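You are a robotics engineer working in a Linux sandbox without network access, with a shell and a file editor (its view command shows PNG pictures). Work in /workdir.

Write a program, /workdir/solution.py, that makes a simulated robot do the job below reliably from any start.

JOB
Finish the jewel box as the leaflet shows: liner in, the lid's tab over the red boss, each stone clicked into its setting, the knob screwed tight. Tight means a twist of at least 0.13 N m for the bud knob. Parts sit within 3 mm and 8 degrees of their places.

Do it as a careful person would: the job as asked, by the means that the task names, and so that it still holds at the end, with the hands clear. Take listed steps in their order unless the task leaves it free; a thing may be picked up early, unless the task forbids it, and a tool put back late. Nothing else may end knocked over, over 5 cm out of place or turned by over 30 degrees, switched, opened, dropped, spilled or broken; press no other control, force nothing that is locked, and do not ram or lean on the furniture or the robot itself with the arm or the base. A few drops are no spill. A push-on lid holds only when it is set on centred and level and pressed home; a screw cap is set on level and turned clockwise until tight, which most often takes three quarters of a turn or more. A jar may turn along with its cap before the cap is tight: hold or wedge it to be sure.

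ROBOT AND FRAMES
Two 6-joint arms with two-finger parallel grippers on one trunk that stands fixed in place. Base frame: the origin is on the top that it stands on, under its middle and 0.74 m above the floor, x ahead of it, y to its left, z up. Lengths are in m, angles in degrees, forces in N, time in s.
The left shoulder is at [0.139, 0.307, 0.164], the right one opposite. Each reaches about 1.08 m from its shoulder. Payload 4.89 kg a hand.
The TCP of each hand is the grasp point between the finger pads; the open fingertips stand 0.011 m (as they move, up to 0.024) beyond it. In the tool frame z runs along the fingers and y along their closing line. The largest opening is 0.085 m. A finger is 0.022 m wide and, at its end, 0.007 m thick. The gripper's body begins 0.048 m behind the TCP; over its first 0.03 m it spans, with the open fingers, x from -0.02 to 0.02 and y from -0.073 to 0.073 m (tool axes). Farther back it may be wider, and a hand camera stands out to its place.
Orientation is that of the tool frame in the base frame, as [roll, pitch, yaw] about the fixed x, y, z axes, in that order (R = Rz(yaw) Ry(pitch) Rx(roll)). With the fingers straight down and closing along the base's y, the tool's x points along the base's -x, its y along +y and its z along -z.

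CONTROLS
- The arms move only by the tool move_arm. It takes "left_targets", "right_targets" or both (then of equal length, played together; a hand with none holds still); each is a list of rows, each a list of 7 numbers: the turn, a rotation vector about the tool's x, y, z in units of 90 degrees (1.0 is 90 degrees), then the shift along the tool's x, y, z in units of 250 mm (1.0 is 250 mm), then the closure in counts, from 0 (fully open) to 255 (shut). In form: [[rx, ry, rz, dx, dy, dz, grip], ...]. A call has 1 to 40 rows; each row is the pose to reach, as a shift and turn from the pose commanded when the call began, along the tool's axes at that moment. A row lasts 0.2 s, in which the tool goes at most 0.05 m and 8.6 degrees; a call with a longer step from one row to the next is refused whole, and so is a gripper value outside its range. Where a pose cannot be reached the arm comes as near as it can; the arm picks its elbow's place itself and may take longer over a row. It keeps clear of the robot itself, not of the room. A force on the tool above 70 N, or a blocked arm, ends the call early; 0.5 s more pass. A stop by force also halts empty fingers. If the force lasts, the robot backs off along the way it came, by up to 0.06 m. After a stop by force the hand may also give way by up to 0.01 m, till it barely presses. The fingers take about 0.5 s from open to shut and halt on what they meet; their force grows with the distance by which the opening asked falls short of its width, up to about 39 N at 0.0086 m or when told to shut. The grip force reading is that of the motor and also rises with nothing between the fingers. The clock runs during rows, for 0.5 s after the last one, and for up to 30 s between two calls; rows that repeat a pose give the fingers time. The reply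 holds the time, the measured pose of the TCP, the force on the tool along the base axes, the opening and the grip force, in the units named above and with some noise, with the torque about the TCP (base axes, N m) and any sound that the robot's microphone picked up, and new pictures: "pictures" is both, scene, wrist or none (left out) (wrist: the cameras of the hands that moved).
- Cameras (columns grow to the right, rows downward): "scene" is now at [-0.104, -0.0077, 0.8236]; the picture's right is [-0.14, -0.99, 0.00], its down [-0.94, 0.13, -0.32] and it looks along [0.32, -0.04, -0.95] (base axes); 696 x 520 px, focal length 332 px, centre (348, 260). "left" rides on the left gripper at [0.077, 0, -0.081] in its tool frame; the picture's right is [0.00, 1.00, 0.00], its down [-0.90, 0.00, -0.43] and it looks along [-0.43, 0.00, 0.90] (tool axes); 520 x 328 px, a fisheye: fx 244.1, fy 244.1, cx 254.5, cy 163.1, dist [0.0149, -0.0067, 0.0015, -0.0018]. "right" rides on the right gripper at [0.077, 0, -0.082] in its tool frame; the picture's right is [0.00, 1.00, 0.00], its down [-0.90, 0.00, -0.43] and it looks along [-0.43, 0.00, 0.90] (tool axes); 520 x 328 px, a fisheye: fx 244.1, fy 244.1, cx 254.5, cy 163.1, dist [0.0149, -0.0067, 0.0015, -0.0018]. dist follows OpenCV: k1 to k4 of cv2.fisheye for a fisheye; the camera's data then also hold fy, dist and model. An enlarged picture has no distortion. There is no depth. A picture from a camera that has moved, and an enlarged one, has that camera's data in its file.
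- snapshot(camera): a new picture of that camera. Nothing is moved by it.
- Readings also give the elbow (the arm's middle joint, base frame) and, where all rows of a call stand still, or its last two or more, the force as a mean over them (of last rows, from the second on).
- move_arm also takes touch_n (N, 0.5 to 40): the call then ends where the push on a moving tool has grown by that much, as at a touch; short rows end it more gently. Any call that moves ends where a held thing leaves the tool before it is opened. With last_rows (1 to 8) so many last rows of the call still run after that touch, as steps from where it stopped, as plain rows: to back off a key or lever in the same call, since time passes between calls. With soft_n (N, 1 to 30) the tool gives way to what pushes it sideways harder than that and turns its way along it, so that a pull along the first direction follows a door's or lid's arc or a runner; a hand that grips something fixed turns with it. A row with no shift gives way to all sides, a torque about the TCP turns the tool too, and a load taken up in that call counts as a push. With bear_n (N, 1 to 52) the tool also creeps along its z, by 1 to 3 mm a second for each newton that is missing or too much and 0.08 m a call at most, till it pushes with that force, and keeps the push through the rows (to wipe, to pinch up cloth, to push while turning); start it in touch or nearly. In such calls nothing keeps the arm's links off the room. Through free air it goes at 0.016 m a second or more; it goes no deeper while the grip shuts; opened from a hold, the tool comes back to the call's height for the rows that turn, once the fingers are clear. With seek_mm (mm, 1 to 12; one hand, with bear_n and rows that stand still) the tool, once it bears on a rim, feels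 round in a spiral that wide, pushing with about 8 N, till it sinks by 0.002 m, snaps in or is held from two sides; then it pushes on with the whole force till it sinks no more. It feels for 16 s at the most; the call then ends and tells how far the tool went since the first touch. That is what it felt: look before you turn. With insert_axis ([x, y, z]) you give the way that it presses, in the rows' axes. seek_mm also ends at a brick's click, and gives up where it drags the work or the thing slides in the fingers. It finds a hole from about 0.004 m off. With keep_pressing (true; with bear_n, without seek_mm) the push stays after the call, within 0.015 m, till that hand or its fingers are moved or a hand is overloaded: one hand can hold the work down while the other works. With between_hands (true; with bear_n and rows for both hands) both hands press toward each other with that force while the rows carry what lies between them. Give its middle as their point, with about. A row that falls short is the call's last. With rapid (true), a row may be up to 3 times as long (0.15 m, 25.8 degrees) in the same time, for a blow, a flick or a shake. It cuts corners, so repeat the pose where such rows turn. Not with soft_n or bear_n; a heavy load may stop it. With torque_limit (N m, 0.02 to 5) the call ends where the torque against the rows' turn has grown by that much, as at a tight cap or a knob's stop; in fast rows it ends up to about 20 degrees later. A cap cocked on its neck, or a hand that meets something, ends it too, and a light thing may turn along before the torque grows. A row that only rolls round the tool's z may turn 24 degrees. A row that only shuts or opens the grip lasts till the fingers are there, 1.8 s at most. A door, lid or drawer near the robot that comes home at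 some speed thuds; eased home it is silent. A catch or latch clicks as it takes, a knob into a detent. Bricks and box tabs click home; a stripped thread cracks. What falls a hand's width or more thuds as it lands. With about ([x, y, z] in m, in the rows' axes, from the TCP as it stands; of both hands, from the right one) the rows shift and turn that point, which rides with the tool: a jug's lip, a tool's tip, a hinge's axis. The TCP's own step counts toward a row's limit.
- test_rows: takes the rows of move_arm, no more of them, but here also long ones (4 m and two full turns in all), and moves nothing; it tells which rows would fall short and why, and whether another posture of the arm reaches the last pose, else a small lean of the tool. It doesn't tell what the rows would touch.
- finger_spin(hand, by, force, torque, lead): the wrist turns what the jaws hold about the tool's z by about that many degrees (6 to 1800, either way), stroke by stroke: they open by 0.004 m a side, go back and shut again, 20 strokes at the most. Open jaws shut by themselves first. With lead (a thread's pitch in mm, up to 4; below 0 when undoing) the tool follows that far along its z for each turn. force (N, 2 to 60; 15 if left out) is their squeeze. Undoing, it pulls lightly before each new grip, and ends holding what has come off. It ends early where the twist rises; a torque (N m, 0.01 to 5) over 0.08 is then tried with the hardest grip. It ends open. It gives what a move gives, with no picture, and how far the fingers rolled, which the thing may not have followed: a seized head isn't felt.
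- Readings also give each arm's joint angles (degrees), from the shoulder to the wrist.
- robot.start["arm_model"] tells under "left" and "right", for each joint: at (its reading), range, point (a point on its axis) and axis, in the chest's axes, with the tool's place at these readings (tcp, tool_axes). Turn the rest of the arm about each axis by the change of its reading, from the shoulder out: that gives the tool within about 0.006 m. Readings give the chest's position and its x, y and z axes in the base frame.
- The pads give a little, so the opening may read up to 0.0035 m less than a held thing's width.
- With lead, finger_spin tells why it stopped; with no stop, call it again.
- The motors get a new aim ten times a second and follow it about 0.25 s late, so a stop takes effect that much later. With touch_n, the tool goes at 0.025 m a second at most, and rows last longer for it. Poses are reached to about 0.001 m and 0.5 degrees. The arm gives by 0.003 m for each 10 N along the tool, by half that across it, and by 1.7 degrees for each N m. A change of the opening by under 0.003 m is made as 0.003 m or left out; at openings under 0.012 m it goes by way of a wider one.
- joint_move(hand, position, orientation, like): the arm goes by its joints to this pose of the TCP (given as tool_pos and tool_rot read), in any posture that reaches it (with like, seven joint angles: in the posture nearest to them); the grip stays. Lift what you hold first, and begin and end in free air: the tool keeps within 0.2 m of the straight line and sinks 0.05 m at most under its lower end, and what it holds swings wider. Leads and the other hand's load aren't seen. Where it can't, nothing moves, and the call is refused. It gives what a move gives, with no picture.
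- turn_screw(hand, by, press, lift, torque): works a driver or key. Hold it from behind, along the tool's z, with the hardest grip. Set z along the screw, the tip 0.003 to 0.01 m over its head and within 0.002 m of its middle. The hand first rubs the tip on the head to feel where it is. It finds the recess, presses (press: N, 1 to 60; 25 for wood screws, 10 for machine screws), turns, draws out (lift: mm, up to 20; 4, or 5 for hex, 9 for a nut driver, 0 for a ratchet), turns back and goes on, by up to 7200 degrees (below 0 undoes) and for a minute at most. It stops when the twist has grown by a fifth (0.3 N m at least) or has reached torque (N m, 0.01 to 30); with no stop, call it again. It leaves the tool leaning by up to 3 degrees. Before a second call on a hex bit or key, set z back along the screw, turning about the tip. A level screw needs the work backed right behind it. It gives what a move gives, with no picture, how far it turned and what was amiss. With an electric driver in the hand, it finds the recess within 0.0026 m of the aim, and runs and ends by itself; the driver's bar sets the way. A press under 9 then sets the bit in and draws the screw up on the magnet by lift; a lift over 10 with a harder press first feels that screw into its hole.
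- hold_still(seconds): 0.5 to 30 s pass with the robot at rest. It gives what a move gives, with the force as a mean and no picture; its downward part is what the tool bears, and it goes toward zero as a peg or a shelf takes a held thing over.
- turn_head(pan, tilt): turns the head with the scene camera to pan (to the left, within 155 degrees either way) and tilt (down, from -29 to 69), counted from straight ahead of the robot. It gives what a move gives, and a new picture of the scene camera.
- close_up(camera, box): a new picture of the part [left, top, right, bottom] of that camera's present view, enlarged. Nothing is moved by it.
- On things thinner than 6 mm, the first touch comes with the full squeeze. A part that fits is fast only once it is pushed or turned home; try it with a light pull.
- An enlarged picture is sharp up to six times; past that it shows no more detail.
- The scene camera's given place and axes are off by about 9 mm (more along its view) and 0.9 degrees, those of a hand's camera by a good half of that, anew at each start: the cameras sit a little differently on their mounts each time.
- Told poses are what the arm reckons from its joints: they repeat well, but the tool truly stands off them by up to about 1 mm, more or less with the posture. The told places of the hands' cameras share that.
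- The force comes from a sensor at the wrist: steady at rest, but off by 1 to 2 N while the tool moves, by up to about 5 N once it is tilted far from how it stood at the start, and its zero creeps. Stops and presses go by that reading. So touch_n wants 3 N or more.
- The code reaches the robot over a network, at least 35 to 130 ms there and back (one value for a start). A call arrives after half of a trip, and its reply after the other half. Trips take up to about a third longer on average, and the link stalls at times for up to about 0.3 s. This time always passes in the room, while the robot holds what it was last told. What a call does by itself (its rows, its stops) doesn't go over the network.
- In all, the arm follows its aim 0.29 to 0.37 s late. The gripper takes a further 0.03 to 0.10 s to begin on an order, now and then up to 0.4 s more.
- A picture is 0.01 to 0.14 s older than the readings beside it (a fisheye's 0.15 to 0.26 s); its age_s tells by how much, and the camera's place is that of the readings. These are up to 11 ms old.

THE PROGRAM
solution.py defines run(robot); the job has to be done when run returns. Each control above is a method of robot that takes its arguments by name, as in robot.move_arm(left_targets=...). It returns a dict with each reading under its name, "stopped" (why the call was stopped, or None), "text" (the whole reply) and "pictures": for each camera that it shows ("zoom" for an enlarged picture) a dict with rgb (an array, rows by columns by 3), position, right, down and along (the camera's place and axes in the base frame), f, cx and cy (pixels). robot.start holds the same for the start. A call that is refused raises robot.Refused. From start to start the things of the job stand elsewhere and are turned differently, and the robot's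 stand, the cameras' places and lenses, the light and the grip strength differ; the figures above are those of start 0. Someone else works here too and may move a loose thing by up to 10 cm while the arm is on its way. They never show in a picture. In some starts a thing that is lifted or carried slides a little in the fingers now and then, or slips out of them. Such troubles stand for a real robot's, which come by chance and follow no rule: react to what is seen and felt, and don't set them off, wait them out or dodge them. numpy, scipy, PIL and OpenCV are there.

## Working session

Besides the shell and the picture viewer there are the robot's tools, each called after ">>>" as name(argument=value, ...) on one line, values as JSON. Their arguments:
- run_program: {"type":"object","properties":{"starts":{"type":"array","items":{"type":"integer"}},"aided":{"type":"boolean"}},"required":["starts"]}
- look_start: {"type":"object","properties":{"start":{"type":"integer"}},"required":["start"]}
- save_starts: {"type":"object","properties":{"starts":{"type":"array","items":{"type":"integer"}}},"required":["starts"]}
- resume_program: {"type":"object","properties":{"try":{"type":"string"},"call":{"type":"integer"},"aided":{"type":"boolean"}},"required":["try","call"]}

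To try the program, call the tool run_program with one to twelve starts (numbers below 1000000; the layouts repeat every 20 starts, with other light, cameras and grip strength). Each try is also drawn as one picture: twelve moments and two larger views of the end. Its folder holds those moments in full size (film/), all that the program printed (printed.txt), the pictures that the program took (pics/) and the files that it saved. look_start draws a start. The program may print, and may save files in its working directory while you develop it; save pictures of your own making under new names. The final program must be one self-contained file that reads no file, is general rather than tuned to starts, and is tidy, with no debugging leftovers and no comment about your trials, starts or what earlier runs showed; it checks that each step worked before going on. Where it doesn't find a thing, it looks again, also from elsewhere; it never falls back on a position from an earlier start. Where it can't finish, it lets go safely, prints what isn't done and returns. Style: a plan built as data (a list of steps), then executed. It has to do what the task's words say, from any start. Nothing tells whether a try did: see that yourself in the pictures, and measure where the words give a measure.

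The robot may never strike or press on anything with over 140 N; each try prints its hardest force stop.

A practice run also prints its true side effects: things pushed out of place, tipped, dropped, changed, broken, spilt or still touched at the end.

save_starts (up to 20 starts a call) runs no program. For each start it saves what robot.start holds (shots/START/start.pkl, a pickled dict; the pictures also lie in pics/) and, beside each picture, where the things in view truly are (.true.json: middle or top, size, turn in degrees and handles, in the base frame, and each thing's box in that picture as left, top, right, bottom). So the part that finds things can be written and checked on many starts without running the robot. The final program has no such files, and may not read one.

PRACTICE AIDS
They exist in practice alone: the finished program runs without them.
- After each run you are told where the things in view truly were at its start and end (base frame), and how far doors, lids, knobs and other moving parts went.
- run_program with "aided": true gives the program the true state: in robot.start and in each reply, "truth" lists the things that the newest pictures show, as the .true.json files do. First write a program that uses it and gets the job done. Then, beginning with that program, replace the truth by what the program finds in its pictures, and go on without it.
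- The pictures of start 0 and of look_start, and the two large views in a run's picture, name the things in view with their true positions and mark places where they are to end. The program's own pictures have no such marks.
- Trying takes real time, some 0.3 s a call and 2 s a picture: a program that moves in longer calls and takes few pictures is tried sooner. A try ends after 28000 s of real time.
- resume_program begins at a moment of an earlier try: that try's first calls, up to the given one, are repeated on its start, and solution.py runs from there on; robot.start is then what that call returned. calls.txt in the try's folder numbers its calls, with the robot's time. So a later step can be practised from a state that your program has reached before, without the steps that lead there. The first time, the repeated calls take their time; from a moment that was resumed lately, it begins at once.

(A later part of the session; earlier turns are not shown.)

```bash
cd /workdir; cat dev/geo.py dev/arm.py dev/sab.py dev/shim.py dev/drops.py; tail -2 solution.py
```

```text
# ---------------------------------------------------------------- the arms' geometry
# A pose is (x, y, z, yaw, lean): the TCP, the heading of the hand camera and the tilt about the closing line.

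MIRROR = {"right": np.array([1.0, 1.0, 1.0]), "left": np.array([1.0, -1.0, 1.0])}
SHOULDER = np.array([0.06, -0.42, 0.164])   # of the right arm; the left arm is its mirror image
JOINT_RANGE = np.array([[-168, -93, 4, -64, -168, -171], [168, 110, 149, 271, 168, 171]])
# The camera mast, its plinth, and the arms' columns and feet, as (one end, other end, radius to keep clear).
POSTS = [((0, 0, 0.12), (-0.16, 0, 0.8), 0.018), ((0, 0, 0), (0, 0, 0.03), 0.055), ((0, 0, 0), (0, 0, 0.08), 0.04),
         *[((0.06, y, 0), (0.06, y, 0.18), 0.093) for y in (0.42, -0.42)],
         *[((0.06, y, 0.035), (0.06, y, 0.06), 0.107) for y in (0.42, -0.42)]]
# The leaflet stands aslant behind the mast; arm and wrist keep in front of this plane (normal, offset).
BACK = np.array([0.89, 0, 0.45]), -0.07


def tool_axes(poses):
    poses = np.asarray(poses)
    return Rotation.from_euler("xyz", poses[..., [4, 4, 3]] * [0, 1, 1] + [180, 0, 0], degrees=True).as_matrix()


def raised(poses, by):
    """The poses higher up; a leaning hand also draws back, away from what made it lean."""
    yaw, lean = np.radians(poses[..., 3]), poses[..., 4]
    back = 0.7 * np.clip(by, 0, 0.04) * np.sign(lean) * (np.abs(lean) > 5)
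    return poses + np.stack([back * np.cos(yaw), back * np.sin(yaw), by + 0 * yaw, 0 * yaw, 0 * yaw], axis=-1)


def tip_reach(opening):
    """How far the fingertips stand beyond the TCP."""
    return np.interp(opening, [0.018, 0.034, 0.044, 0.085], [0.0243, 0.0232, 0.022, 0.011])


def solve_arm(hand, poses):
    """The joint angles for these poses (NaN out of reach), and points along the forearm and wrist."""
    def dot(one, other):
        return np.sum(one * other, axis=1, keepdims=True)

    x, _, z = np.moveaxis(tool_axes(poses), -1, 0) * MIRROR[hand]
    centre = poses[:, :3] * MIRROR[hand] - 0.242 * z - SHOULDER
    with np.errstate(invalid="ignore"):
        swing = np.arctan2(centre[:, 1:2], centre[:, :1]) - np.arcsin(0.134 / np.hypot(centre[:, :1], centre[:, 1:2]))
        out = np.hstack([np.cos(swing), np.sin(swing), 0 * swing])
        side = np.cross(UP, out)
        nod = np.arccos(dot(z, side))
        link = np.cross(z, side) / np.sin(nod)
        wrist = centre - 0.1 * link - 0.134 * side
        bend = np.arccos((dot(wrist, wrist) - 0.425 ** 2 - 0.392 ** 2) / (2 * 0.425 * 0.392))
    lift = np.arctan2(dot(wrist, out), wrist[:, 2:]) - np.arctan2(0.392 * np.sin(bend), 0.425 + 0.392 * np.cos(bend))
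    pitch = (lift + bend - np.arctan2(-link[:, 2:], dot(link, out)) + 1.3) % (2 * np.pi) - 1.3
    roll = np.arctan2(-dot(x, np.cross(z, link)), -dot(x, link))
    elbow = 0.425 * (np.sin(lift) * out + np.cos(lift) * UP)
    links = np.vstack([np.linspace(elbow, wrist, 12), np.linspace(wrist, wrist + 0.134 * side, 4),
                       np.linspace(centre - 0.12 * link, centre, 5)])
    return np.degrees(np.hstack([swing, lift, bend, pitch, nod, roll])), (links.swapaxes(0, 1) + SHOULDER) * MIRROR[hand]


def unwound(hand, poses):
    """The poses with their yaw counted the way that the last joint has to turn to get there."""
    poses = np.array(poses)
    joints, _ = solve_arm(hand, poses)
    wound = np.nan_to_num(MIRROR[hand][1] * (180 + joints[:, 0] - joints[:, 5]))
    poses[:, 3] = wound + wrap(poses[:, 3] - wound)
    return poses


def folded(hand, swing):
    """The pose of the arm drawn in, with its first joint at this angle."""
    place = SHOULDER + turn_z(swing) @ [0.345, 0.134, 0.334]
    return np.r_[place * MIRROR[hand], (180 + swing) * MIRROR[hand][1], 0]


def hand_balls(opening, load=None):
    """Balls (x, y, z, radius) in the tool frame that cover the hand and what it holds."""
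    half, tip = opening / 2, tip_reach(opening)
    finger = [(x, half + 0.0035, tip - 0.0035, 0.0045) for x in (-0.007, 0, 0.007)]
    finger += [(x, half + 0.007, tip - back, 0.008) for x in (-0.004, 0.004) for back in (0.014, 0.028)]
    finger += [(0, half + 0.012, tip - 0.044, 0.015), (0, 0.03 + 0.4 * half, -0.045, 0.019),
               (0, 0.04 + 0.25 * half, -0.065, 0.022)]
    body = [(0, 0, z, 0.04) for z in np.linspace(-0.09, -0.26, 6)] + [(0.05, 0, -0.1, 0.025), (0.078, 0, -0.095, 0.025)]
    balls = np.vstack([finger, np.multiply(finger, [1, -1, 1, 1]), body])
    if load:
        underside = [(x + half * u, half * v, 0) for x, half, _, _ in load.kind.blocks[:2]
                     for u, v in itertools.product(np.linspace(-1, 1, 7 if half > 0.03 else 3), repeat=2)]
        balls = np.vstack([balls, np.c_[load.point(underside), np.zeros(len(underside))]])
    return balls


def ball_centres(poses, balls):
    return poses[:, None, :3] + balls[:, :3] @ tool_axes(poses).swapaxes(1, 2)


def room_among(things, poses, balls):
    """The least clearance between the hand and these things at each pose."""
    centres = ball_centres(poses, balls)
    return np.min([(thing.gap(centres) - balls[:, 3] - 0.001).min(axis=1) for thing in things]
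                  + [np.ones(len(poses))], axis=0)


def room(hand, poses, balls):
    """The least clearance of arm and hand from table, leaflet and robot at each pose; negative out of reach."""
    joints, links = solve_arm(hand, poses)
    centres, radii = np.hstack([ball_centres(poses, balls), links]), np.r_[balls[:, 3], np.full(links.shape[1], 0.04)]
    gaps = [(centres[..., 2] - radii)[:, radii > 0.01], links[..., 2] - 0.08,
            (centres @ BACK[0] - BACK[1] - radii)[:, radii > 0.02], links @ BACK[0] - BACK[1] - 0.06]
    for start, end, radius in POSTS:
        post, offsets = np.subtract(end, start), centres - start
        along = np.clip(offsets @ post / (post @ post), 0, 1)
        gaps.append(np.linalg.norm(offsets - along[..., None] * post, axis=-1) - radii - radius)
    possible = np.all((joints > JOINT_RANGE[0]) & (joints < JOINT_RANGE[1]), axis=1)
    return np.where(possible, np.hstack(gaps).min(axis=1), -1.0)


def room_to_descend(hand, things, poses, balls, height):
    """The least clearance at each pose and on the way down to it from this height."""
    return np.min([room_among(things, poses, balls),
                   *(room(hand, raised(poses, share * height), balls) for share in (0, 0.5, 1))], axis=0)


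def trace(corners, stride=0.04):
    """Poses at most a row apart, from the first corner (left out) through all the others."""
    poses = []
    for start, end in zip(corners, corners[1:]):
        steps = max(np.linalg.norm((end - start)[:3]) / stride, np.linalg.norm((end - start)[3:]) / 8)
        poses += list(np.linspace(start, end, int(np.ceil(steps)) + 1)[1:])
    return np.array(poses or corners[-1:])


def routes(start, goal):
    """Corners of ways that lead up, across and down: first the low straight ones, then those with a halt to turn."""
    def at_least(level, pose):
        return raised(pose, max(level - pose[2], 0))

    for level in (0.065, 0.095, 0.125, 0.15):
        yield [start, at_least(level, start), at_least(level, goal), goal]
    halts = np.array(list(itertools.product((0.14, 0.22, 0.32), (-0.25, -0.12, 0, 0.12, 0.25))))
    for halt in sorted(halts, key=lambda xy: np.linalg.norm(xy - start[:2]) + np.linalg.norm(xy - goal[:2])):
        for level, shares in itertools.product((0.09, 0.14), ((0, 1), (0, 0), (1, 1), (0.5, 0.5))):
            turns = [np.r_[halt, level, start[3:] + share * (goal - start)[3:]] for share in shares]
            yield [start, at_least(level, start), *turns, at_least(level, goal), goal]



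# ---------------------------------------------------------------- one arm

NEAR, WIDE = [130, 10, 380, 260], [110, 0, 400, 240]    # parts of a hand camera's picture
# Poses of the right hand from which the table is seen from four sides and two heights.
CALIBRATION = np.array([(0.21, 0.10, 0.11, 110, 0), (0.15, 0.10, 0.19, 200, 0),
                        (0.15, 0.18, 0.11, 290, 0), (0.21, 0.18, 0.19, 380, 0)])


class Arm:
    def __init__(self, robot, hand):
        self.robot, self.hand, self.reply = robot, hand, robot.start
        self.aim = self.pose    # the pose last commanded; rows count from it
        self.opening = 0.085    # as asked of the fingers
        self.load = None        # the held thing, in the tool frame
        self.width = 0.0        # at which it is held
        self.clicked = False
        self.mount = None       # the camera's told place in the tool frame
        self.fix = None         # how the camera truly sits there

    def read(self, name):
        return self.reply[f"{self.hand}_{name}"]

    @property
    def tool(self):
        axes = Rotation.from_euler("xyz", self.read("tool_rot"), degrees=True).as_matrix()
        return Thing(None, np.array(self.read("tool_pos")), axes)

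    @property
    def pose(self):
        _, lean, yaw = self.read("tool_rot")
        return np.r_[self.read("tool_pos"), yaw, lean]

    @property
    def held(self):
        return self.load.carried_by(self.tool)

    def rows(self, poses):
        """The argument of move_arm that takes this hand through the poses."""
        axes = tool_axes(self.aim)
        turns = Rotation.from_matrix(axes.T @ tool_axes(poses)).as_rotvec(degrees=True) / 90
        for before, turn in zip(turns, turns[1:]):
            if before @ turn < -1:  # past half a turn, keep counting the same way round
                turn *= 1 - 4 / np.linalg.norm(turn)
        closure = np.interp(self.opening, [0, 0.018, 0.032, 0.052, 0.0852], [255, 200, 160, 100, 0]).round()
        rows = np.c_[turns, (poses[:, :3] - self.aim[:3]) @ axes / 0.25, np.full(len(poses), closure)]
        return {f"{self.hand}_targets": rows.tolist()}

    def send(self, poses, **options):
        """Runs these poses as rows and tells whether the hand got to the last one."""
        self.reply = self.robot.move_arm(**self.rows(poses), **options)
        self.clicked |= "snap" in self.reply.get("heard", "")
        arrived = not self.reply["stopped"] and np.linalg.norm((self.pose - poses[-1])[:3]) < 0.005
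        self.aim = poses[-1] if arrived else self.pose
        if self.load:
            self.feel_load()
        return arrived

    def feel_load(self):
        """Fingers that have closed further have lost their load, or it hangs lower now."""
        load, before, self.width = self.load, self.width, self.read("width")
        if self.width < 0.003:
            self.load = None
            raise Trouble(f"the {load.kind.name} slipped out of the fingers")
        if self.width < before - 0.003:
            self.load = replace(load, at=load.at + [0, 0, 0.02])
            raise Trouble(f"the {load.kind.name} hangs by its top")

    def stay(self, rows=2, **options):
        self.send(np.array([self.aim] * rows), **options)

    def move(self, *corners):
        poses = trace(unwound(self.hand, [self.aim, *corners]))
        for first in range(0, len(poses), 20):
            if not self.send(poses[first:first + 20]):
                self.send(trace([self.aim, raised(self.aim, 0.04)]))
                raise Trouble(f"the {self.hand} hand was stopped on its way")

    def lower(self, *corners, touch=4):
        """Feels its way down along these corners and tells whether it met nothing."""
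        return self.send(trace(unwound(self.hand, [self.aim, *corners]), 0.005), touch_n=touch)

    def press(self, force):
        """Pushes down with this force until the load clicks or sinks no more, and gives the TCP's height then."""
        for _ in range(6):
            before = self.pose[2]
            self.stay(5, bear_n=force)
            if self.clicked or self.pose[2] > before - 0.0015:
                break
        self.ease_off(force)
        return self.aim[2]

    def ease_off(self, force):
        """Takes a push back, so that the hand does not sink when it opens."""
        pressed = self.pose
        self.aim = raised(pressed, -0.0003 * force)
        self.move(pressed)

    def grip(self, opening):
        self.opening = opening
        self.stay()

    def take(self, thing):
        self.grip(0)
        self.width = self.read("width")
        if self.width < thing.kind.grip / 2:
            raise Trouble(f"the fingers did not get the {thing.kind.name}")
        self.load = thing.seen_from(self.tool)

    def spin(self, by):
        """Turns what the fingers hold along its thread, and tells whether the twist rose."""
        self.reply = self.robot.finger_spin(hand=self.hand, by=by, force=20, torque=0.06, lead=np.sign(by) * 1.0)
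        self.aim, self.opening = self.pose, self.read("width")
        return bool(self.reply["stopped"])

    def wring(self, twist, push):
        """Up to a quarter turn with the hardest grip; tells whether two readings showed the twist."""
        start, opening, idle, reached = self.aim, self.opening, [], 0
        for _ in range(3):
            self.stay(3)
            idle.append(self.read("moment")[2])
        self.grip(0)
        for turn in range(3, 91, 3):
            self.send(np.array([np.r_[self.aim[:3], start[3] - turn, 0]] * 3), bear_n=push)
            if self.pose[2] < start[2] - 0.003:     # the fingers slide down
                break
            reached += self.read("moment")[2] - np.mean(idle) > twist
            if reached == 2:
                break
        self.ease_off(push)
        self.grip(opening)
        return reached == 2

    def let_go(self, play=0.01):
        self.load = None
        if self.opening == 0:
            self.grip(max(self.read("width"), 0.018) + play)

    def rise(self):
        """Draws the hand up into free air. There a move by the joints makes the aim exact again."""
        self.move(raised(self.aim, 0.05))
        self.jump(self.aim)

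    def travel(self, goal, things, opening=None, then=None):
        """Goes to the goal by a clear way, if there is one and it can go straight on to `then`; tells if it did."""
        if opening and not self.load:
            self.opening = opening
        balls = hand_balls(self.load.kind.grip if self.load else self.opening, self.load)
        start, goal, last = unwound(self.hand, [self.aim, goal, goal if then is None else then])
        least = np.clip(room(self.hand, np.array([start, goal]), balls).min() - 0.002, -0.01, 0.008)
        margin = 0.011 + (self.load.kind.sag if self.load else 0.002)

        def clear(corners):
            across = trace(corners[1:-1], 0.01)
            return (ball_centres(across, balls)[..., 2].min() > margin
                    and room_among(things, across, balls).min() > margin
                    and room(self.hand, trace(corners[1:], 0.01), balls).min() >= least)

        for corners in itertools.islice(filter(clear, routes(start, goal)), 3):
            poses = trace(corners + [last])
            rows = self.rows(poses[::-(len(poses) // 40 + 1)][::-1])
            if "every row is in reach" in self.robot.test_rows(**rows)["text"]:
                self.move(*corners[1:])
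                return True
        return False

    def jump(self, pose):
        """Goes to the pose by the joints."""
        joints = np.insert(solve_arm(self.hand, pose[None])[0], 2, 0)
        self.reply = self.robot.joint_move(hand=self.hand, position=pose[:3].tolist(), like=joints.tolist(),
                                           orientation=[180, float(pose[4]), float(wrap(pose[3]))])
        self.aim = pose
        if np.linalg.norm((self.pose - pose)[:3]) > 0.005:
            self.aim = self.pose
            raise Trouble(f"the {self.hand} arm could not swing round")

    def park(self):
        """Draws the arm in and swings it round its column, out of the other arm's way."""
        if self.aim[2] < 0.15:
            self.move(raised(self.aim, 0.16 - self.aim[2]))
        for swing in (min(self.read("joint angles")[0], 10), -70, -150):
            self.jump(folded(self.hand, swing))

    def unpark(self):
        for swing in (-70, 10):
            self.jump(folded(self.hand, swing))

    def picture(self, box):
        self.stay()
        return self.robot.close_up(camera=self.hand, box=box)["pictures"]["zoom"]

    def look(self, box=NEAR):
        """A view whose place is counted from the TCP's reading, so that the two agree."""
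        picture = self.picture(box)
        return View(self.hand, dict(picture, position=self.tool.point(self.mount)), self.fix)

    def calibrate(self, other_views):
        """Finds how the hand camera sits; gives the fixes for it and for the cameras of the other views."""
        side = MIRROR[self.hand][1]
        poses, views, mounts = CALIBRATION * [1, side, 1, side, 1], [], []
        for pose in poses:
            if not self.travel(pose, [], 0.085):
                raise Trouble("the hand cannot look round the table")
            views.append(View(self.hand, self.picture(WIDE)))
            mounts.append(self.tool.local(views[-1].eye))
        fixes = calibrate(views + other_views, poses.mean(axis=0))
        self.mount, self.fix = np.mean(mounts, axis=0), fixes[self.hand]
        return fixes


# ---- development: let parts fall
SAB = dict(rng=None, at=None, n=0)
LEGS = [0, 0, 1]
_put = Bench.put_in
def _put2(self, step):
    if SAB['rng'] is None: SAB['rng'] = np.random.default_rng(int(self.robot.start['pictures']['scene']['rgb'].sum()) + SEED); SAB['seen'] = set()
    SAB['at'] = None
    if step not in SAB['seen']:
        SAB['seen'].add(step)
        if SAB['rng'].random() < PROB.get(step.kind.name.split()[0], 0):
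            leg = SAB['rng'].choice(LEGS) if not step.kind.large else 0
            SAB['at'] = (leg, SAB['rng'].uniform(*SHARE) if leg == 0 else SAB['rng'].random()); SAB['n'] = 0
    try: return _put(self, step)
    finally: SAB['at'] = None
Bench.put_in = _put2
_move = Arm.move
def _move2(self, *corners):
    if SAB['at'] and self.load:
        SAB['n'] += 1
        if SAB['n'] - 1 == SAB['at'][0]:
            poses = trace(unwound(self.hand, [self.aim, *corners])); k = min(int(len(poses) * SAB['at'][1]), len(poses) - 1, 35); SAB['at'] = None
            poses = poses[:k + 3]; rows = self.rows(poses); key = next(iter(rows))
            for r in rows[key][k:]: r[6] = max(0, 255 - (self.width + 0.012) * 3000)
            self.reply = self.robot.move_arm(**rows); self.aim = self.pose
            LOG.append(f'SABOTAGE {self.load.kind.name} {poses[k][:3].round(3)}')
            self.stay(3)
    return _move(self, *corners)
Arm.move = _move2
_attempt = Bench.attempt
def _attempt2(self, step, number):
    if number > 6: raise Trouble('-')
    return _attempt(self, step, number)
Bench.attempt = _attempt2
_do = Bench.do
def _do2(self, step):
    try: _do(self, step)
    except Trouble:
        LOG.append('GAVEUP ' + str(step))
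        if step.kind.large or step.kind in (COLLAR, KNOB): raise
        self.to_do.pop(0)
Bench.do = _do2
QUIET = True
_inspect = Bench.inspect
def _inspect2(self, part):
    r = _inspect(self, part)
    T = [t for t in self.robot.truth or [] if np.linalg.norm(np.array(t['centre'][:2]) - r.at[:2]) < 0.015]
    LOG.append(f"TRUTH {0 if not r.kind.righted else 90 if not r.kind.righted.righted else 180}/{T[0]['tilt'] if T else '?'}")
    return r
Bench.inspect = _inspect2


# ================= development only
import pickle, time as _time, traceback
LOG = []
_K = {'square turquoise stone':TURQUOISE,'round coral stone':CORAL,'round lapis stone':LAPIS,'lotus collar':COLLAR,'bud knob':KNOB,'velvet liner':LINER,'jewel box lid':LID,'jewel box':BOX}
class _Robot:
    def __init__(s, r): s._r = r; s.start = r.start; s.Refused = r.Refused; s.n = 0; s.truth = None; s.t = 0
    def __getattr__(s, name):
        def call(**kw):
            s.n += 1
            try: rep = getattr(s._r, name)(**kw)
            except s._r.Refused as e:
                LOG.append(f'#{s.n} {name} REFUSED {e}'); raise
            if name == 'close_up': s.truth = rep.get('truth'); LOG.append(f'#{s.n} picture'); return rep
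            if name == 'test_rows':
                if 'every row' not in rep['text']: LOG.append(f"#{s.n} test {rep['text'][:200]}")
                return rep
            h = kw.get('hand') or ('left' if 'left_targets' in kw else 'right')
            known = ('stopped','text','time','pictures','truth','chest position','chest axes','head pan, tilt','stops so far')
            ex = {k: v for k, v in rep.items() if k not in known and not k.startswith(('left_','right_','stopped in')) and 'joints allow' not in k}
            opt = {k: v for k, v in kw.items() if not k.endswith('targets') and k not in ('hand','like','position','orientation')}
            s.t = rep['time']
            LOG.append(f"#{s.n} {name[:5]} {h[0]} t{rep['time']} {len(kw.get(h+'_targets',[]))} {opt or ''} {rep[h+'_tool_pos']} {rep[h+'_tool_rot']} F{rep[h+'_ft_force']} M{rep[h+'_moment'][2]} w{rep[h+'_width']} {(rep['stopped'] or '').split('): ')[-1][:70]} {ex or ''}")
            return rep
        return call
def _fmt(x):
    if isinstance(x, Thing): return f"<{x.kind.name.split()[0]}{'' if not x.kind.righted else '/' if not x.kind.righted.righted else '//'} {(x.at*1e3).round(1).tolist()} y{x.yaw:.1f} c{x.clarity:.2f}>"
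    if isinstance(x, Step): return f"{x.kind.name}{x.seat}"
    if isinstance(x, np.ndarray): return str(x.round(4).tolist()) if x.size < 7 else f'[{len(x)}]'
    if isinstance(x, (list, tuple)): return ' '.join(_fmt(v) for v in x)
    return '' if isinstance(x, View) or x is None or callable(x) else str(x)
def _trace(cls, name, after=None):
    f = getattr(cls, name)
    def g(self, *a, **k):
        LOG.append(f'> {name} {_fmt(a)}')
        try: r = f(self, *a, **k)
        except Trouble as e:
            LOG.append(f'! {name}: {e}'); raise
        LOG.append(f'< {name} {_fmt(r)} {after(self) if after else ""}')
        return r
    setattr(cls, name, g)
for _n in dir(Bench):
    if not _n.startswith('_') and _n not in ('things', 'rests', 'correct', 'lying_about', 'use', 'go_above', 'note', 'move_host', 'look_over_host', 'search', 'choose', 'attempt', 'go_over_seat') and callable(getattr(Bench, _n)):
        _trace(Bench, _n, {'survey': lambda b: _fmt(b.things()), 'measure_host': lambda b: _fmt(b.host), 'find_host': lambda b: _fmt(b.host),
                           'pick': lambda b: _fmt(b.arm.load), 'check_load': lambda b: _fmt(b.arm.load)}.get(_n))
VIEWS = []
_look = Arm.look
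def _look2(self, *a):
    v = _look(self, *a)
    pic = {k: x for k, x in v.picture.items() if k != 'rgb'}
    VIEWS.append(dict(n=self.robot.n, hand=self.hand, pic=pic, fix=self.fix, tool=(self.tool.at, self.tool.axes), truth=self.robot.truth,
                      load=self.load and (self.load.kind.name, self.load.at, self.load.axes)))
    if self.load and self.robot.truth:
        for t in self.robot.truth:
            if _K.get(t['name']) is self.load.kind and np.linalg.norm(np.array(t['centre']) - self.tool.at) < 0.04:
                LOG.append(f"   truth in hand {(self.tool.local(np.array(t['centre']))*1e3).round(1)} yaw {t['yaw']} tilt {t['tilt']}")
    return v
Arm.look = _look2
_run = run
def run(robot):
    r = _Robot(robot); t0 = _time.process_time()
    global print
    import builtins
    def print(*a):
        LOG.append('PRINT ' + ' '.join(map(str, a)))
        if 'QUIET' not in globals(): builtins.print(f'#{r.n} t{r.t}', *a)
    try: _run(r)
    except Exception:
        LOG.append(traceback.format_exc()); builtins.print(traceback.format_exc()[-600:]); raise
    finally:
        open('log.txt', 'w').write('\n'.join(LOG)); pickle.dump(VIEWS, open('views.pkl', 'wb'))
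        builtins.print('calls', r.n, 'time', r.t, 'cpu', round(_time.process_time() - t0))

_send = Arm.send
def _send2(self, poses, **o):
    try: return _send(self, poses, **o)
    finally: LOG[-1] += f" e{((self.pose - poses[-1])[:3]*1e3).round(1).tolist()}"
Arm.send = _send2
import sys,glob,re,pickle,numpy as np
# drops.py RUN: what became of each forced drop
for d in sorted(glob.glob(f'/workdir/runs/{sys.argv[1]}_start*'),key=lambda d:int(d.split('start')[-1])):
    L=open(d+'/log.txt').read().split('\n'); print(d.split('/')[-1]); n=0; line=None
    for l in L:
        if l.startswith('#'): n=int(l.split()[0][1:])
        if l.startswith('SABOTAGE'):
            if line: print(line)
            line=f'  #{n} '+l[9:].replace(' stone','').replace('  ',' ')+':'; first=True
        elif line:
            if l.startswith('PRINT') and ': -' not in l and 'slipped' not in l: line+=' !'+re.sub(r'the (\w+ (stone|collar|knob)|lid|liner) ?','',l.split(': ',1)[1])[:26]
            if l.startswith('< measure_part') and first: line+=' '+l[15:].strip(); first=False
            if l.startswith('< set_down'): line+=' sd'
            if l.startswith('TRUTH'): line+=' '+l[6:]
            if l.startswith('> shift_host 0.04'): line+=' SHIFT'
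            if l.startswith('GAVEUP'): line+=f' GAVEUP#{n}'
            if l.startswith('Traceback'): line+=' CRASH'
            if "'pop'" in l: line+=' POP'
    if line: print(line)
Bench.inspect = _inspect2
SEED=1; SHARE=(0.8,1); LEGS=[0,1]; PROB=dict(bud=1)
```

>>> run_program(starts=[2,6,9,13,16,18], aided=true)

```text
start 2: the program ran to its end; ended at 1525 s after 1370 calls; force stops 0; side effects: none; picture: runs/040_start2/film.png
truly, at the start (base frame, m): velvet liner middle [0.194, -0.228, 0.013], turned 89.0 degrees; jewel box lid middle [0.0, -0.184, 0.02], turned 101.0 degrees; lotus collar middle [0.016, 0.179, 0.004], turned 93.0 degrees; square turquoise stone middle [0.235, 0.052, 0.007], turned 101.0 degrees; square turquoise stone middle [0.124, 0.14, 0.007], turned 132.0 degrees; square turquoise stone middle [0.15, 0.205, 0.007], turned 106.0 degrees; square turquoise stone middle [0.097, 0.223, 0.007], turned 156.0 degrees; round coral stone middle [0.2, 0.239, 0.008], turned 41.0 degrees; round lapis stone middle [0.226, 0.168, 0.008], turned 81.0 degrees; round lapis stone middle [0.258, 0.261, 0.008], turned 70.0 degrees; bud knob middle [0.008, 0.257, 0.014], turned 53.0 degrees
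truly, at the end (base frame, m): velvet liner middle [0.13, 0.0, 0.017], turned 90.0 degrees; jewel box lid middle [0.138, 0.001, 0.054], turned 90.0 degrees; lotus collar middle [0.016, 0.179, 0.004], turned 93.0 degrees; square turquoise stone middle [0.085, 0.046, 0.052], turned 89.0 degrees; square turquoise stone middle [0.085, -0.044, 0.052], turned 89.0 degrees; square turquoise stone middle [0.175, -0.044, 0.052], turned 90.0 degrees; square turquoise stone middle [0.175, 0.046, 0.052], turned 180.0 degrees; round coral stone middle [0.099, 0.16, 0.008], turned -169.0 degrees; round coral stone middle [0.175, 0.001, 0.052], turned 60.0 degrees; round lapis stone middle [0.226, 0.168, 0.008], turned 81.0 degrees; round lapis stone middle [0.258, 0.261, 0.008], turned 70.0 degrees; bud knob middle [0.008, 0.257, 0.014], turned 53.0 degrees
calls 1370 time 1525.1 cpu 53

start 6: the program ran to its end; ended at 1971 s after 1442 calls; force stops 0; side effects: none; picture: runs/040_start6/film.png
truly, at the start (base frame, m): velvet liner middle [0.198, -0.247, 0.013], turned 99.0 degrees; jewel box lid middle [0.032, -0.268, 0.02], turned 88.0 degrees; lotus collar middle [0.078, 0.083, 0.004], turned 115.0 degrees; square turquoise stone middle [0.285, 0.06, 0.007], turned 65.0 degrees; square turquoise stone middle [0.24, 0.054, 0.007], turned 97.0 degrees; square turquoise stone middle [0.014, 0.147, 0.007], turned 136.0 degrees; square turquoise stone middle [0.257, 0.188, 0.007], turned 121.0 degrees; round coral stone middle [0.085, 0.177, 0.008], turned 70.0 degrees; round coral stone middle [0.152, 0.201, 0.008], turned 111.0 degrees; round lapis stone middle [0.105, 0.282, 0.008], turned 116.0 degrees; round lapis stone middle [0.248,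 0.28, 0.008], turned 128.0 degrees; bud knob middle [0.09, 0.223, 0.014], turned 74.0 degrees
truly, at the end (base frame, m): velvet liner middle [0.133, -0.049, 0.017], turned 89.0 degrees; jewel box lid middle [0.142, -0.05, 0.054], turned 90.0 degrees; lotus collar middle [0.134, -0.05, 0.061], turned 55.0 degrees; square turquoise stone middle [0.179, -0.095, 0.052], turned 90.0 degrees; square turquoise stone middle [0.089, -0.094, 0.052], turned 89.0 degrees; square turquoise stone middle [0.089, -0.004, 0.052], turned 89.0 degrees; square turquoise stone middle [0.179, -0.005, 0.052], turned -90.0 degrees; round coral stone middle [0.179, -0.05, 0.052], turned 10.0 degrees; round coral stone middle [0.089, -0.049, 0.052], turned 109.0 degrees; round lapis stone middle [0.134, -0.004, 0.052], turned 175.0 degrees; round lapis stone middle [0.134, -0.094, 0.052], turned 131.0 degrees; bud knob middle [0.134, -0.049, 0.079], turned -39.0 degrees
calls 1442 time 1971.2 cpu 20

start 9: the program ran to its end; ended at 575 s after 480 calls; force stops 0; side effects: none; picture: runs/040_start9/film.png
truly, at the start (base frame, m): velvet liner middle [0.224, -0.16, 0.013], turned 109.0 degrees; jewel box lid middle [0.032, -0.142, 0.02], turned 106.0 degrees; lotus collar middle [0.09, 0.179, 0.004], turned 77.0 degrees; square turquoise stone middle [0.227, 0.169, 0.007], turned 78.0 degrees; square turquoise stone middle [0.161, 0.219, 0.007], turned 79.0 degrees; square turquoise stone middle [0.077, 0.247, 0.007], turned 131.0 degrees; square turquoise stone middle [0.055, 0.29, 0.007], turned 147.0 degrees; round coral stone middle [0.275, 0.153, 0.008], turned 67.0 degrees; round coral stone middle [0.166, 0.282, 0.008], turned 90.0 degrees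; round lapis stone middle [0.294, 0.215, 0.008], turned 108.0 degrees; round lapis stone middle [0.271, 0.33, 0.008], turned 101.0 degrees; bud knob middle [-0.045, 0.318, 0.014], turned 103.0 degrees; jewel box middle [0.131, 0.05, 0.02], turned 90.0 degrees
truly, at the end (base frame, m): jewel box lid middle [0.139, 0.05, 0.054], turned 90.0 degrees; lotus collar middle [0.131, 0.051, 0.061], turned 35.0 degrees; square turquoise stone middle [0.176, 0.005, 0.052], turned 90.0 degrees; square turquoise stone middle [0.175, 0.095, 0.052], turned -90.0 degrees; square turquoise stone middle [0.085, 0.095, 0.052], turned -180.0 degrees; square turquoise stone middle [0.086, 0.005, 0.052], turned -90.0 degrees; round coral stone middle [0.086, 0.05, 0.052], turned 68.0 degrees; round coral stone middle [0.176, 0.05, 0.052], turned 90.0 degrees; round lapis stone middle [0.131, 0.005, 0.052], turned 108.0 degrees; round lapis stone middle [0.13, 0.095, 0.052], turned 102.0 degrees; bud knob middle [0.114, 0.015, 0.055], turned -177.0 degrees; jewel box middle [0.131, 0.05, 0.02], turned 90.0 degrees; leaflet middle [-0.218, 0.006, 0.133], turned 97.0 degrees
calls 480 time 575.3 cpu 12

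start 13: the program ran to its end; ended at 599 s after 464 calls; force stops 0; side effects: none; picture: runs/040_start13/film.png
truly, at the start (base frame, m): velvet liner middle [0.233, -0.257, 0.013], turned 100.0 degrees; jewel box lid middle [0.043, -0.245, 0.02], turned 75.0 degrees; lotus collar middle [0.002, 0.161, 0.004], turned 125.0 degrees; square turquoise stone middle [0.089, 0.159, 0.007], turned 87.0 degrees; square turquoise stone middle [0.197, 0.105, 0.007], turned 129.0 degrees; square turquoise stone middle [0.094, 0.089, 0.007], turned 127.0 degrees; square turquoise stone middle [0.145, 0.184, 0.007], turned 164.0 degrees; round coral stone middle [0.14, 0.108, 0.008], turned 69.0 degrees; round coral stone middle [0.028, 0.245, 0.008], turned 121.0 degrees; round lapis stone middle [0.221, 0.147, 0.008], turned 67.0 degrees; round lapis stone middle [0.2, 0.339, 0.008], turned 67.0 degrees; bud knob middle [-0.012, 0.096, 0.014], turned 94.0 degrees
truly, at the end (base frame, m): jewel box lid middle [0.14, -0.05, 0.054], turned 90.0 degrees; lotus collar middle [0.132, -0.05, 0.061], turned 138.0 degrees; square turquoise stone middle [0.087, -0.005, 0.052], turned 89.0 degrees; square turquoise stone middle [0.177, -0.005, 0.052], turned 91.0 degrees; square turquoise stone middle [0.086, -0.095, 0.052], turned 89.0 degrees; square turquoise stone middle [0.176, -0.095, 0.052], turned -91.0 degrees; round coral stone middle [0.087, -0.05, 0.052], turned 70.0 degrees; round coral stone middle [0.177, -0.05, 0.052], turned 91.0 degrees; round lapis stone middle [0.131, -0.095, 0.052], turned 67.0 degrees; round lapis stone middle [0.132, -0.005, 0.052], turned 68.0 degrees; bud knob middle [0.116, -0.081, 0.055], turned -35.0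 degrees
calls 464 time 598.5 cpu 13

start 16: the program ran to its end; ended at 640 s after 504 calls; force stops 0; side effects: none; picture: runs/040_start16/film.png
truly, at the start (base frame, m): velvet liner middle [0.218, -0.197, 0.013], turned 91.0 degrees; jewel box lid middle [0.039, -0.221, 0.02], turned 107.0 degrees; lotus collar middle [0.014, 0.12, 0.004], turned 83.0 degrees; square turquoise stone middle [0.075, 0.106, 0.007], turned 46.0 degrees; square turquoise stone middle [0.096, 0.06, 0.007], turned 88.0 degrees; square turquoise stone middle [0.134, 0.081, 0.007], turned 91.0 degrees; square turquoise stone middle [0.091, 0.201, 0.007], turned 147.0 degrees; round coral stone middle [0.169, 0.148, 0.008], turned 91.0 degrees; round coral stone middle [0.13, 0.133, 0.008], turned 97.0 degrees; round lapis stone middle [0.237, 0.188, 0.008], turned 123.0 degrees; round lapis stone middle [0.153, 0.329, 0.008], turned 100.0 degrees; bud knob middle [-0.007, 0.258, 0.014], turned 89.0 degrees; jewel box middle [0.131, -0.05, 0.02], turned 90.0 degrees
truly, at the end (base frame, m): jewel box lid middle [0.138, -0.049, 0.054], turned 90.0 degrees; lotus collar middle [0.131, -0.049, 0.061], turned 60.0 degrees; square turquoise stone middle [0.085, -0.094, 0.052], turned 90.0 degrees; square turquoise stone middle [0.175, -0.004, 0.052], turned 1.0 degrees; square turquoise stone middle [0.175, -0.094, 0.052], turned 0.0 degrees; square turquoise stone middle [0.085, -0.004, 0.052], turned -90.0 degrees; round coral stone middle [0.085, -0.049, 0.052], turned 91.0 degrees; round coral stone middle [0.175, -0.049, 0.052], turned 98.0 degrees; round lapis stone middle [0.13, -0.094, 0.052], turned 123.0 degrees; round lapis stone middle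 [0.13, -0.004, 0.052], turned 137.0 degrees; bud knob middle [0.069, 0.034, 0.013], turned 17.0 degrees
calls 504 time 639.5 cpu 14

start 18: the program ran to its end; ended at 570 s after 485 calls; force stops 0; side effects: none; picture: runs/040_start18/film.png
truly, at the start (base frame, m): velvet liner middle [0.217, -0.182, 0.013], turned 88.0 degrees; jewel box lid middle [0.005, -0.187, 0.02], turned 128.0 degrees; lotus collar middle [0.086, 0.299, 0.004], turned 83.0 degrees; square turquoise stone middle [0.077, 0.165, 0.007], turned 102.0 degrees; square turquoise stone middle [0.25, 0.18, 0.007], turned 124.0 degrees; square turquoise stone middle [0.168, 0.193, 0.007], turned 88.0 degrees; square turquoise stone middle [0.272, 0.281, 0.007], turned 108.0 degrees; round coral stone middle [0.244, 0.237, 0.008], turned 56.0 degrees; round coral stone middle [0.01, 0.202, 0.008], turned 85.0 degrees; round lapis stone middle [0.294, 0.327, 0.008], turned 61.0 degrees; round lapis stone middle [0.197, 0.363, 0.008], turned 93.0 degrees; bud knob middle [-0.066, 0.232, 0.014], turned 111.0 degrees
truly, at the end (base frame, m): jewel box lid middle [0.139, 0.051, 0.054], turned 90.0 degrees; lotus collar middle [0.131, 0.052, 0.061], turned 151.0 degrees; square turquoise stone middle [0.086, 0.096, 0.052], turned 180.0 degrees; square turquoise stone middle [0.176, 0.096, 0.052], turned -91.0 degrees; square turquoise stone middle [0.086, 0.006, 0.052], turned 90.0 degrees; square turquoise stone middle [0.176, 0.006, 0.052], turned 89.0 degrees; round coral stone middle [0.086, 0.051, 0.052], turned 56.0 degrees; round coral stone middle [0.176, 0.051, 0.052], turned 84.0 degrees; round lapis stone middle [0.131, 0.006, 0.052], turned 61.0 degrees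; round lapis stone middle [0.131, 0.096, 0.052], turned 93.0 degrees; bud knob middle [0.103, 0.026, 0.057], turned 41.0 degrees
calls 485 time 570.2 cpu 11
```

```bash
cd /workdir; python3 dev/drops.py 040; for s in 2 6 9; do echo == $s; grep -n -E "PRINT|SABOT|GAVEUP|Traceback" runs/040_start$s/log.txt | cut -c1-150 | head -50; done
```

```text
040_start2
040_start6
  #400 bud knob [ 0.098 -0.049 0.125]: sd <bud [102.3, 106.3, -0.0] y78.6 c0.92> 0/0 !slid in the fingers. sd 0/0 !does not come tight. !does not come tight. !does not come tight. !does not come tight. !does not come tight. !does not come tight. !does not come tight. GAVEUP#1439 !tighten 
040_start9
  #400 bud knob [0.128 0.051 0.124]: !the fingers did not get . !the right hand was stopped !the fingers did not get . !the right hand was stopped !the fingers did not get . GAVEUP#477 !fit ; tighten 
040_start13
  #384 bud knob [ 0.132 -0.048 0.125]: !is not where it was. !is not where it was. !the fingers did not get . !the right hand was stopped !the fingers did not get . !the right hand was stopped GAVEUP#461 !fit ; tighten 
040_start16
  #390 bud knob [ 0.086 -0.015 0.125]: !the fingers did not get . !the fingers did not get . !the fingers did not get . !the fingers did not get . !the fingers did not get . !the fingers did not get . GAVEUP#499 !fit ; tighten 
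040_start18
  #401 bud knob [0.098 0.052 0.14 ]: !the fingers did not get . !the right hand was stopped !the fingers did not get . !the right hand was stopped GAVEUP#482 !fit ; tighten 
== 2
367:PRINT To fit the coral stone: the coral stone slid in the fingers.
423:PRINT To fit the coral stone: the coral stone slid in the fingers.
466:PRINT To fit the coral stone: the fingers did not get the coral stone.
594:PRINT To fit the coral stone: the coral stone slid in the fingers.
650:PRINT To fit the coral stone: the coral stone slid in the fingers.
706:PRINT To fit the coral stone: the coral stone slid in the fingers.
762:PRINT To fit the coral stone: the coral stone slid in the fingers.
818:PRINT To fit the coral stone: the coral stone slid in the fingers.
874:PRINT To fit the coral stone: the coral stone slid in the fingers.
930:PRINT To fit the coral stone: the coral stone slid in the fingers.
931:PRINT To fit the coral stone: -.
932:PRINT To fit the coral stone: -.
933:PRINT To fit the coral stone: -.
935:GAVEUP fit the coral stone
985:PRINT To fit the lapis stone: the coral stone slid in the fingers.
1041:PRINT To fit the lapis stone: the coral stone slid in the fingers.
1097:PRINT To fit the lapis stone: the coral stone slid in the fingers.
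1153:PRINT To fit the lapis stone: the coral stone slid in the fingers.
1209:PRINT To fit the lapis stone: the coral stone slid in the fingers.
1265:PRINT To fit the lapis stone: the coral stone slid in the fingers.
1321:PRINT To fit the lapis stone: the coral stone slid in the fingers.
1322:PRINT To fit the lapis stone: -.
1323:PRINT To fit the lapis stone: -.
1324:PRINT To fit the lapis stone: -.
1326:GAVEUP fit the lapis stone
1376:PRINT To fit the lapis stone: the coral stone slid in the fingers.
1432:PRINT To fit the lapis stone: the coral stone slid in the fingers.
1488:PRINT To fit the lapis stone: the coral stone slid in the fingers.
1544:PRINT To fit the lapis stone: the coral stone slid in the fingers.
1600:PRINT To fit the lapis stone: the coral stone slid in the fingers.
1656:PRINT To fit the lapis stone: the coral stone slid in the fingers.
1712:PRINT To fit the lapis stone: the coral stone slid in the fingers.
1713:PRINT To fit the lapis stone: -.
1714:PRINT To fit the lapis stone: -.
1715:PRINT To fit the lapis stone: -.
1717:GAVEUP fit the lapis stone
1776:PRINT To fit the lotus collar: the lotus collar did not go home.
1832:PRINT To fit the lotus collar: the coral stone slid in the fingers.
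1888:PRINT To fit the lotus collar: the coral stone slid in the fingers.
1944:PRINT To fit the lotus collar: the coral stone slid in the fingers.
2000:PRINT To fit the lotus collar: the coral stone slid in the fingers.
2056:PRINT To fit the lotus collar: the coral stone slid in the fingers.
2112:PRINT To fit the lotus collar: the coral stone slid in the fingers.
2113:PRINT To fit the lotus collar: -.
2114:PRINT To fit the lotus collar: -.
2115:PRINT To fit the lotus collar: -.
2117:GAVEUP fit the lotus collar
2118:PRINT Could not fit the lotus collar. Not done: fit the lotus collar; fit the bud knob; tighten the bud knob
== 6
104:PRINT To fit the lid: the lid slid in the fingers.
630:SABOTAGE bud knob [ 0.098 -0.049  0.125]
634:PRINT To fit the bud knob: the bud knob slipped out of the fingers.
714:PRINT To fit the bud knob: the bud knob slid in the fingers.
923:PRINT To tighten the bud knob: the bud knob does not come tight.
1073:PRINT To tighten the bud knob: the bud knob does not come tight.
1223:PRINT To tighten the bud knob: the bud knob does not come tight.
1373:PRINT To tighten the bud knob: the bud knob does not come tight.
1523:PRINT To tighten the bud knob: the bud knob does not come tight.
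1673:PRINT To tighten the bud knob: the bud knob does not come tight.
1823:PRINT To tighten the bud knob: the bud knob does not come tight.
1824:PRINT To tighten the bud knob: -.
1825:PRINT To tighten the bud knob: -.
1826:PRINT To tighten the bud knob: -.
1828:GAVEUP tighten the bud knob
1829:PRINT Could not tighten the bud knob. Not done: tighten the bud knob
== 9
624:SABOTAGE bud knob [0.128 0.051 0.124]
627:PRINT To fit the bud knob: the bud knob slipped out of the fingers.
654:PRINT To fit the bud knob: the fingers did not get the bud knob.
664:PRINT To fit the bud knob: the right hand was stopped on its way.
689:PRINT To fit the bud knob: the fingers did not get the bud knob.
699:PRINT To fit the bud knob: the right hand was stopped on its way.
727:PRINT To fit the bud knob: the bud knob slipped out of the fingers.
754:PRINT To fit the bud knob: the fingers did not get the bud knob.
755:PRINT To fit the bud knob: -.
756:PRINT To fit the bud knob: -.
757:PRINT To fit the bud knob: -.
759:GAVEUP fit the bud knob
760:PRINT Could not fit the bud knob. Not done: fit the bud knob; tighten the bud knob
```

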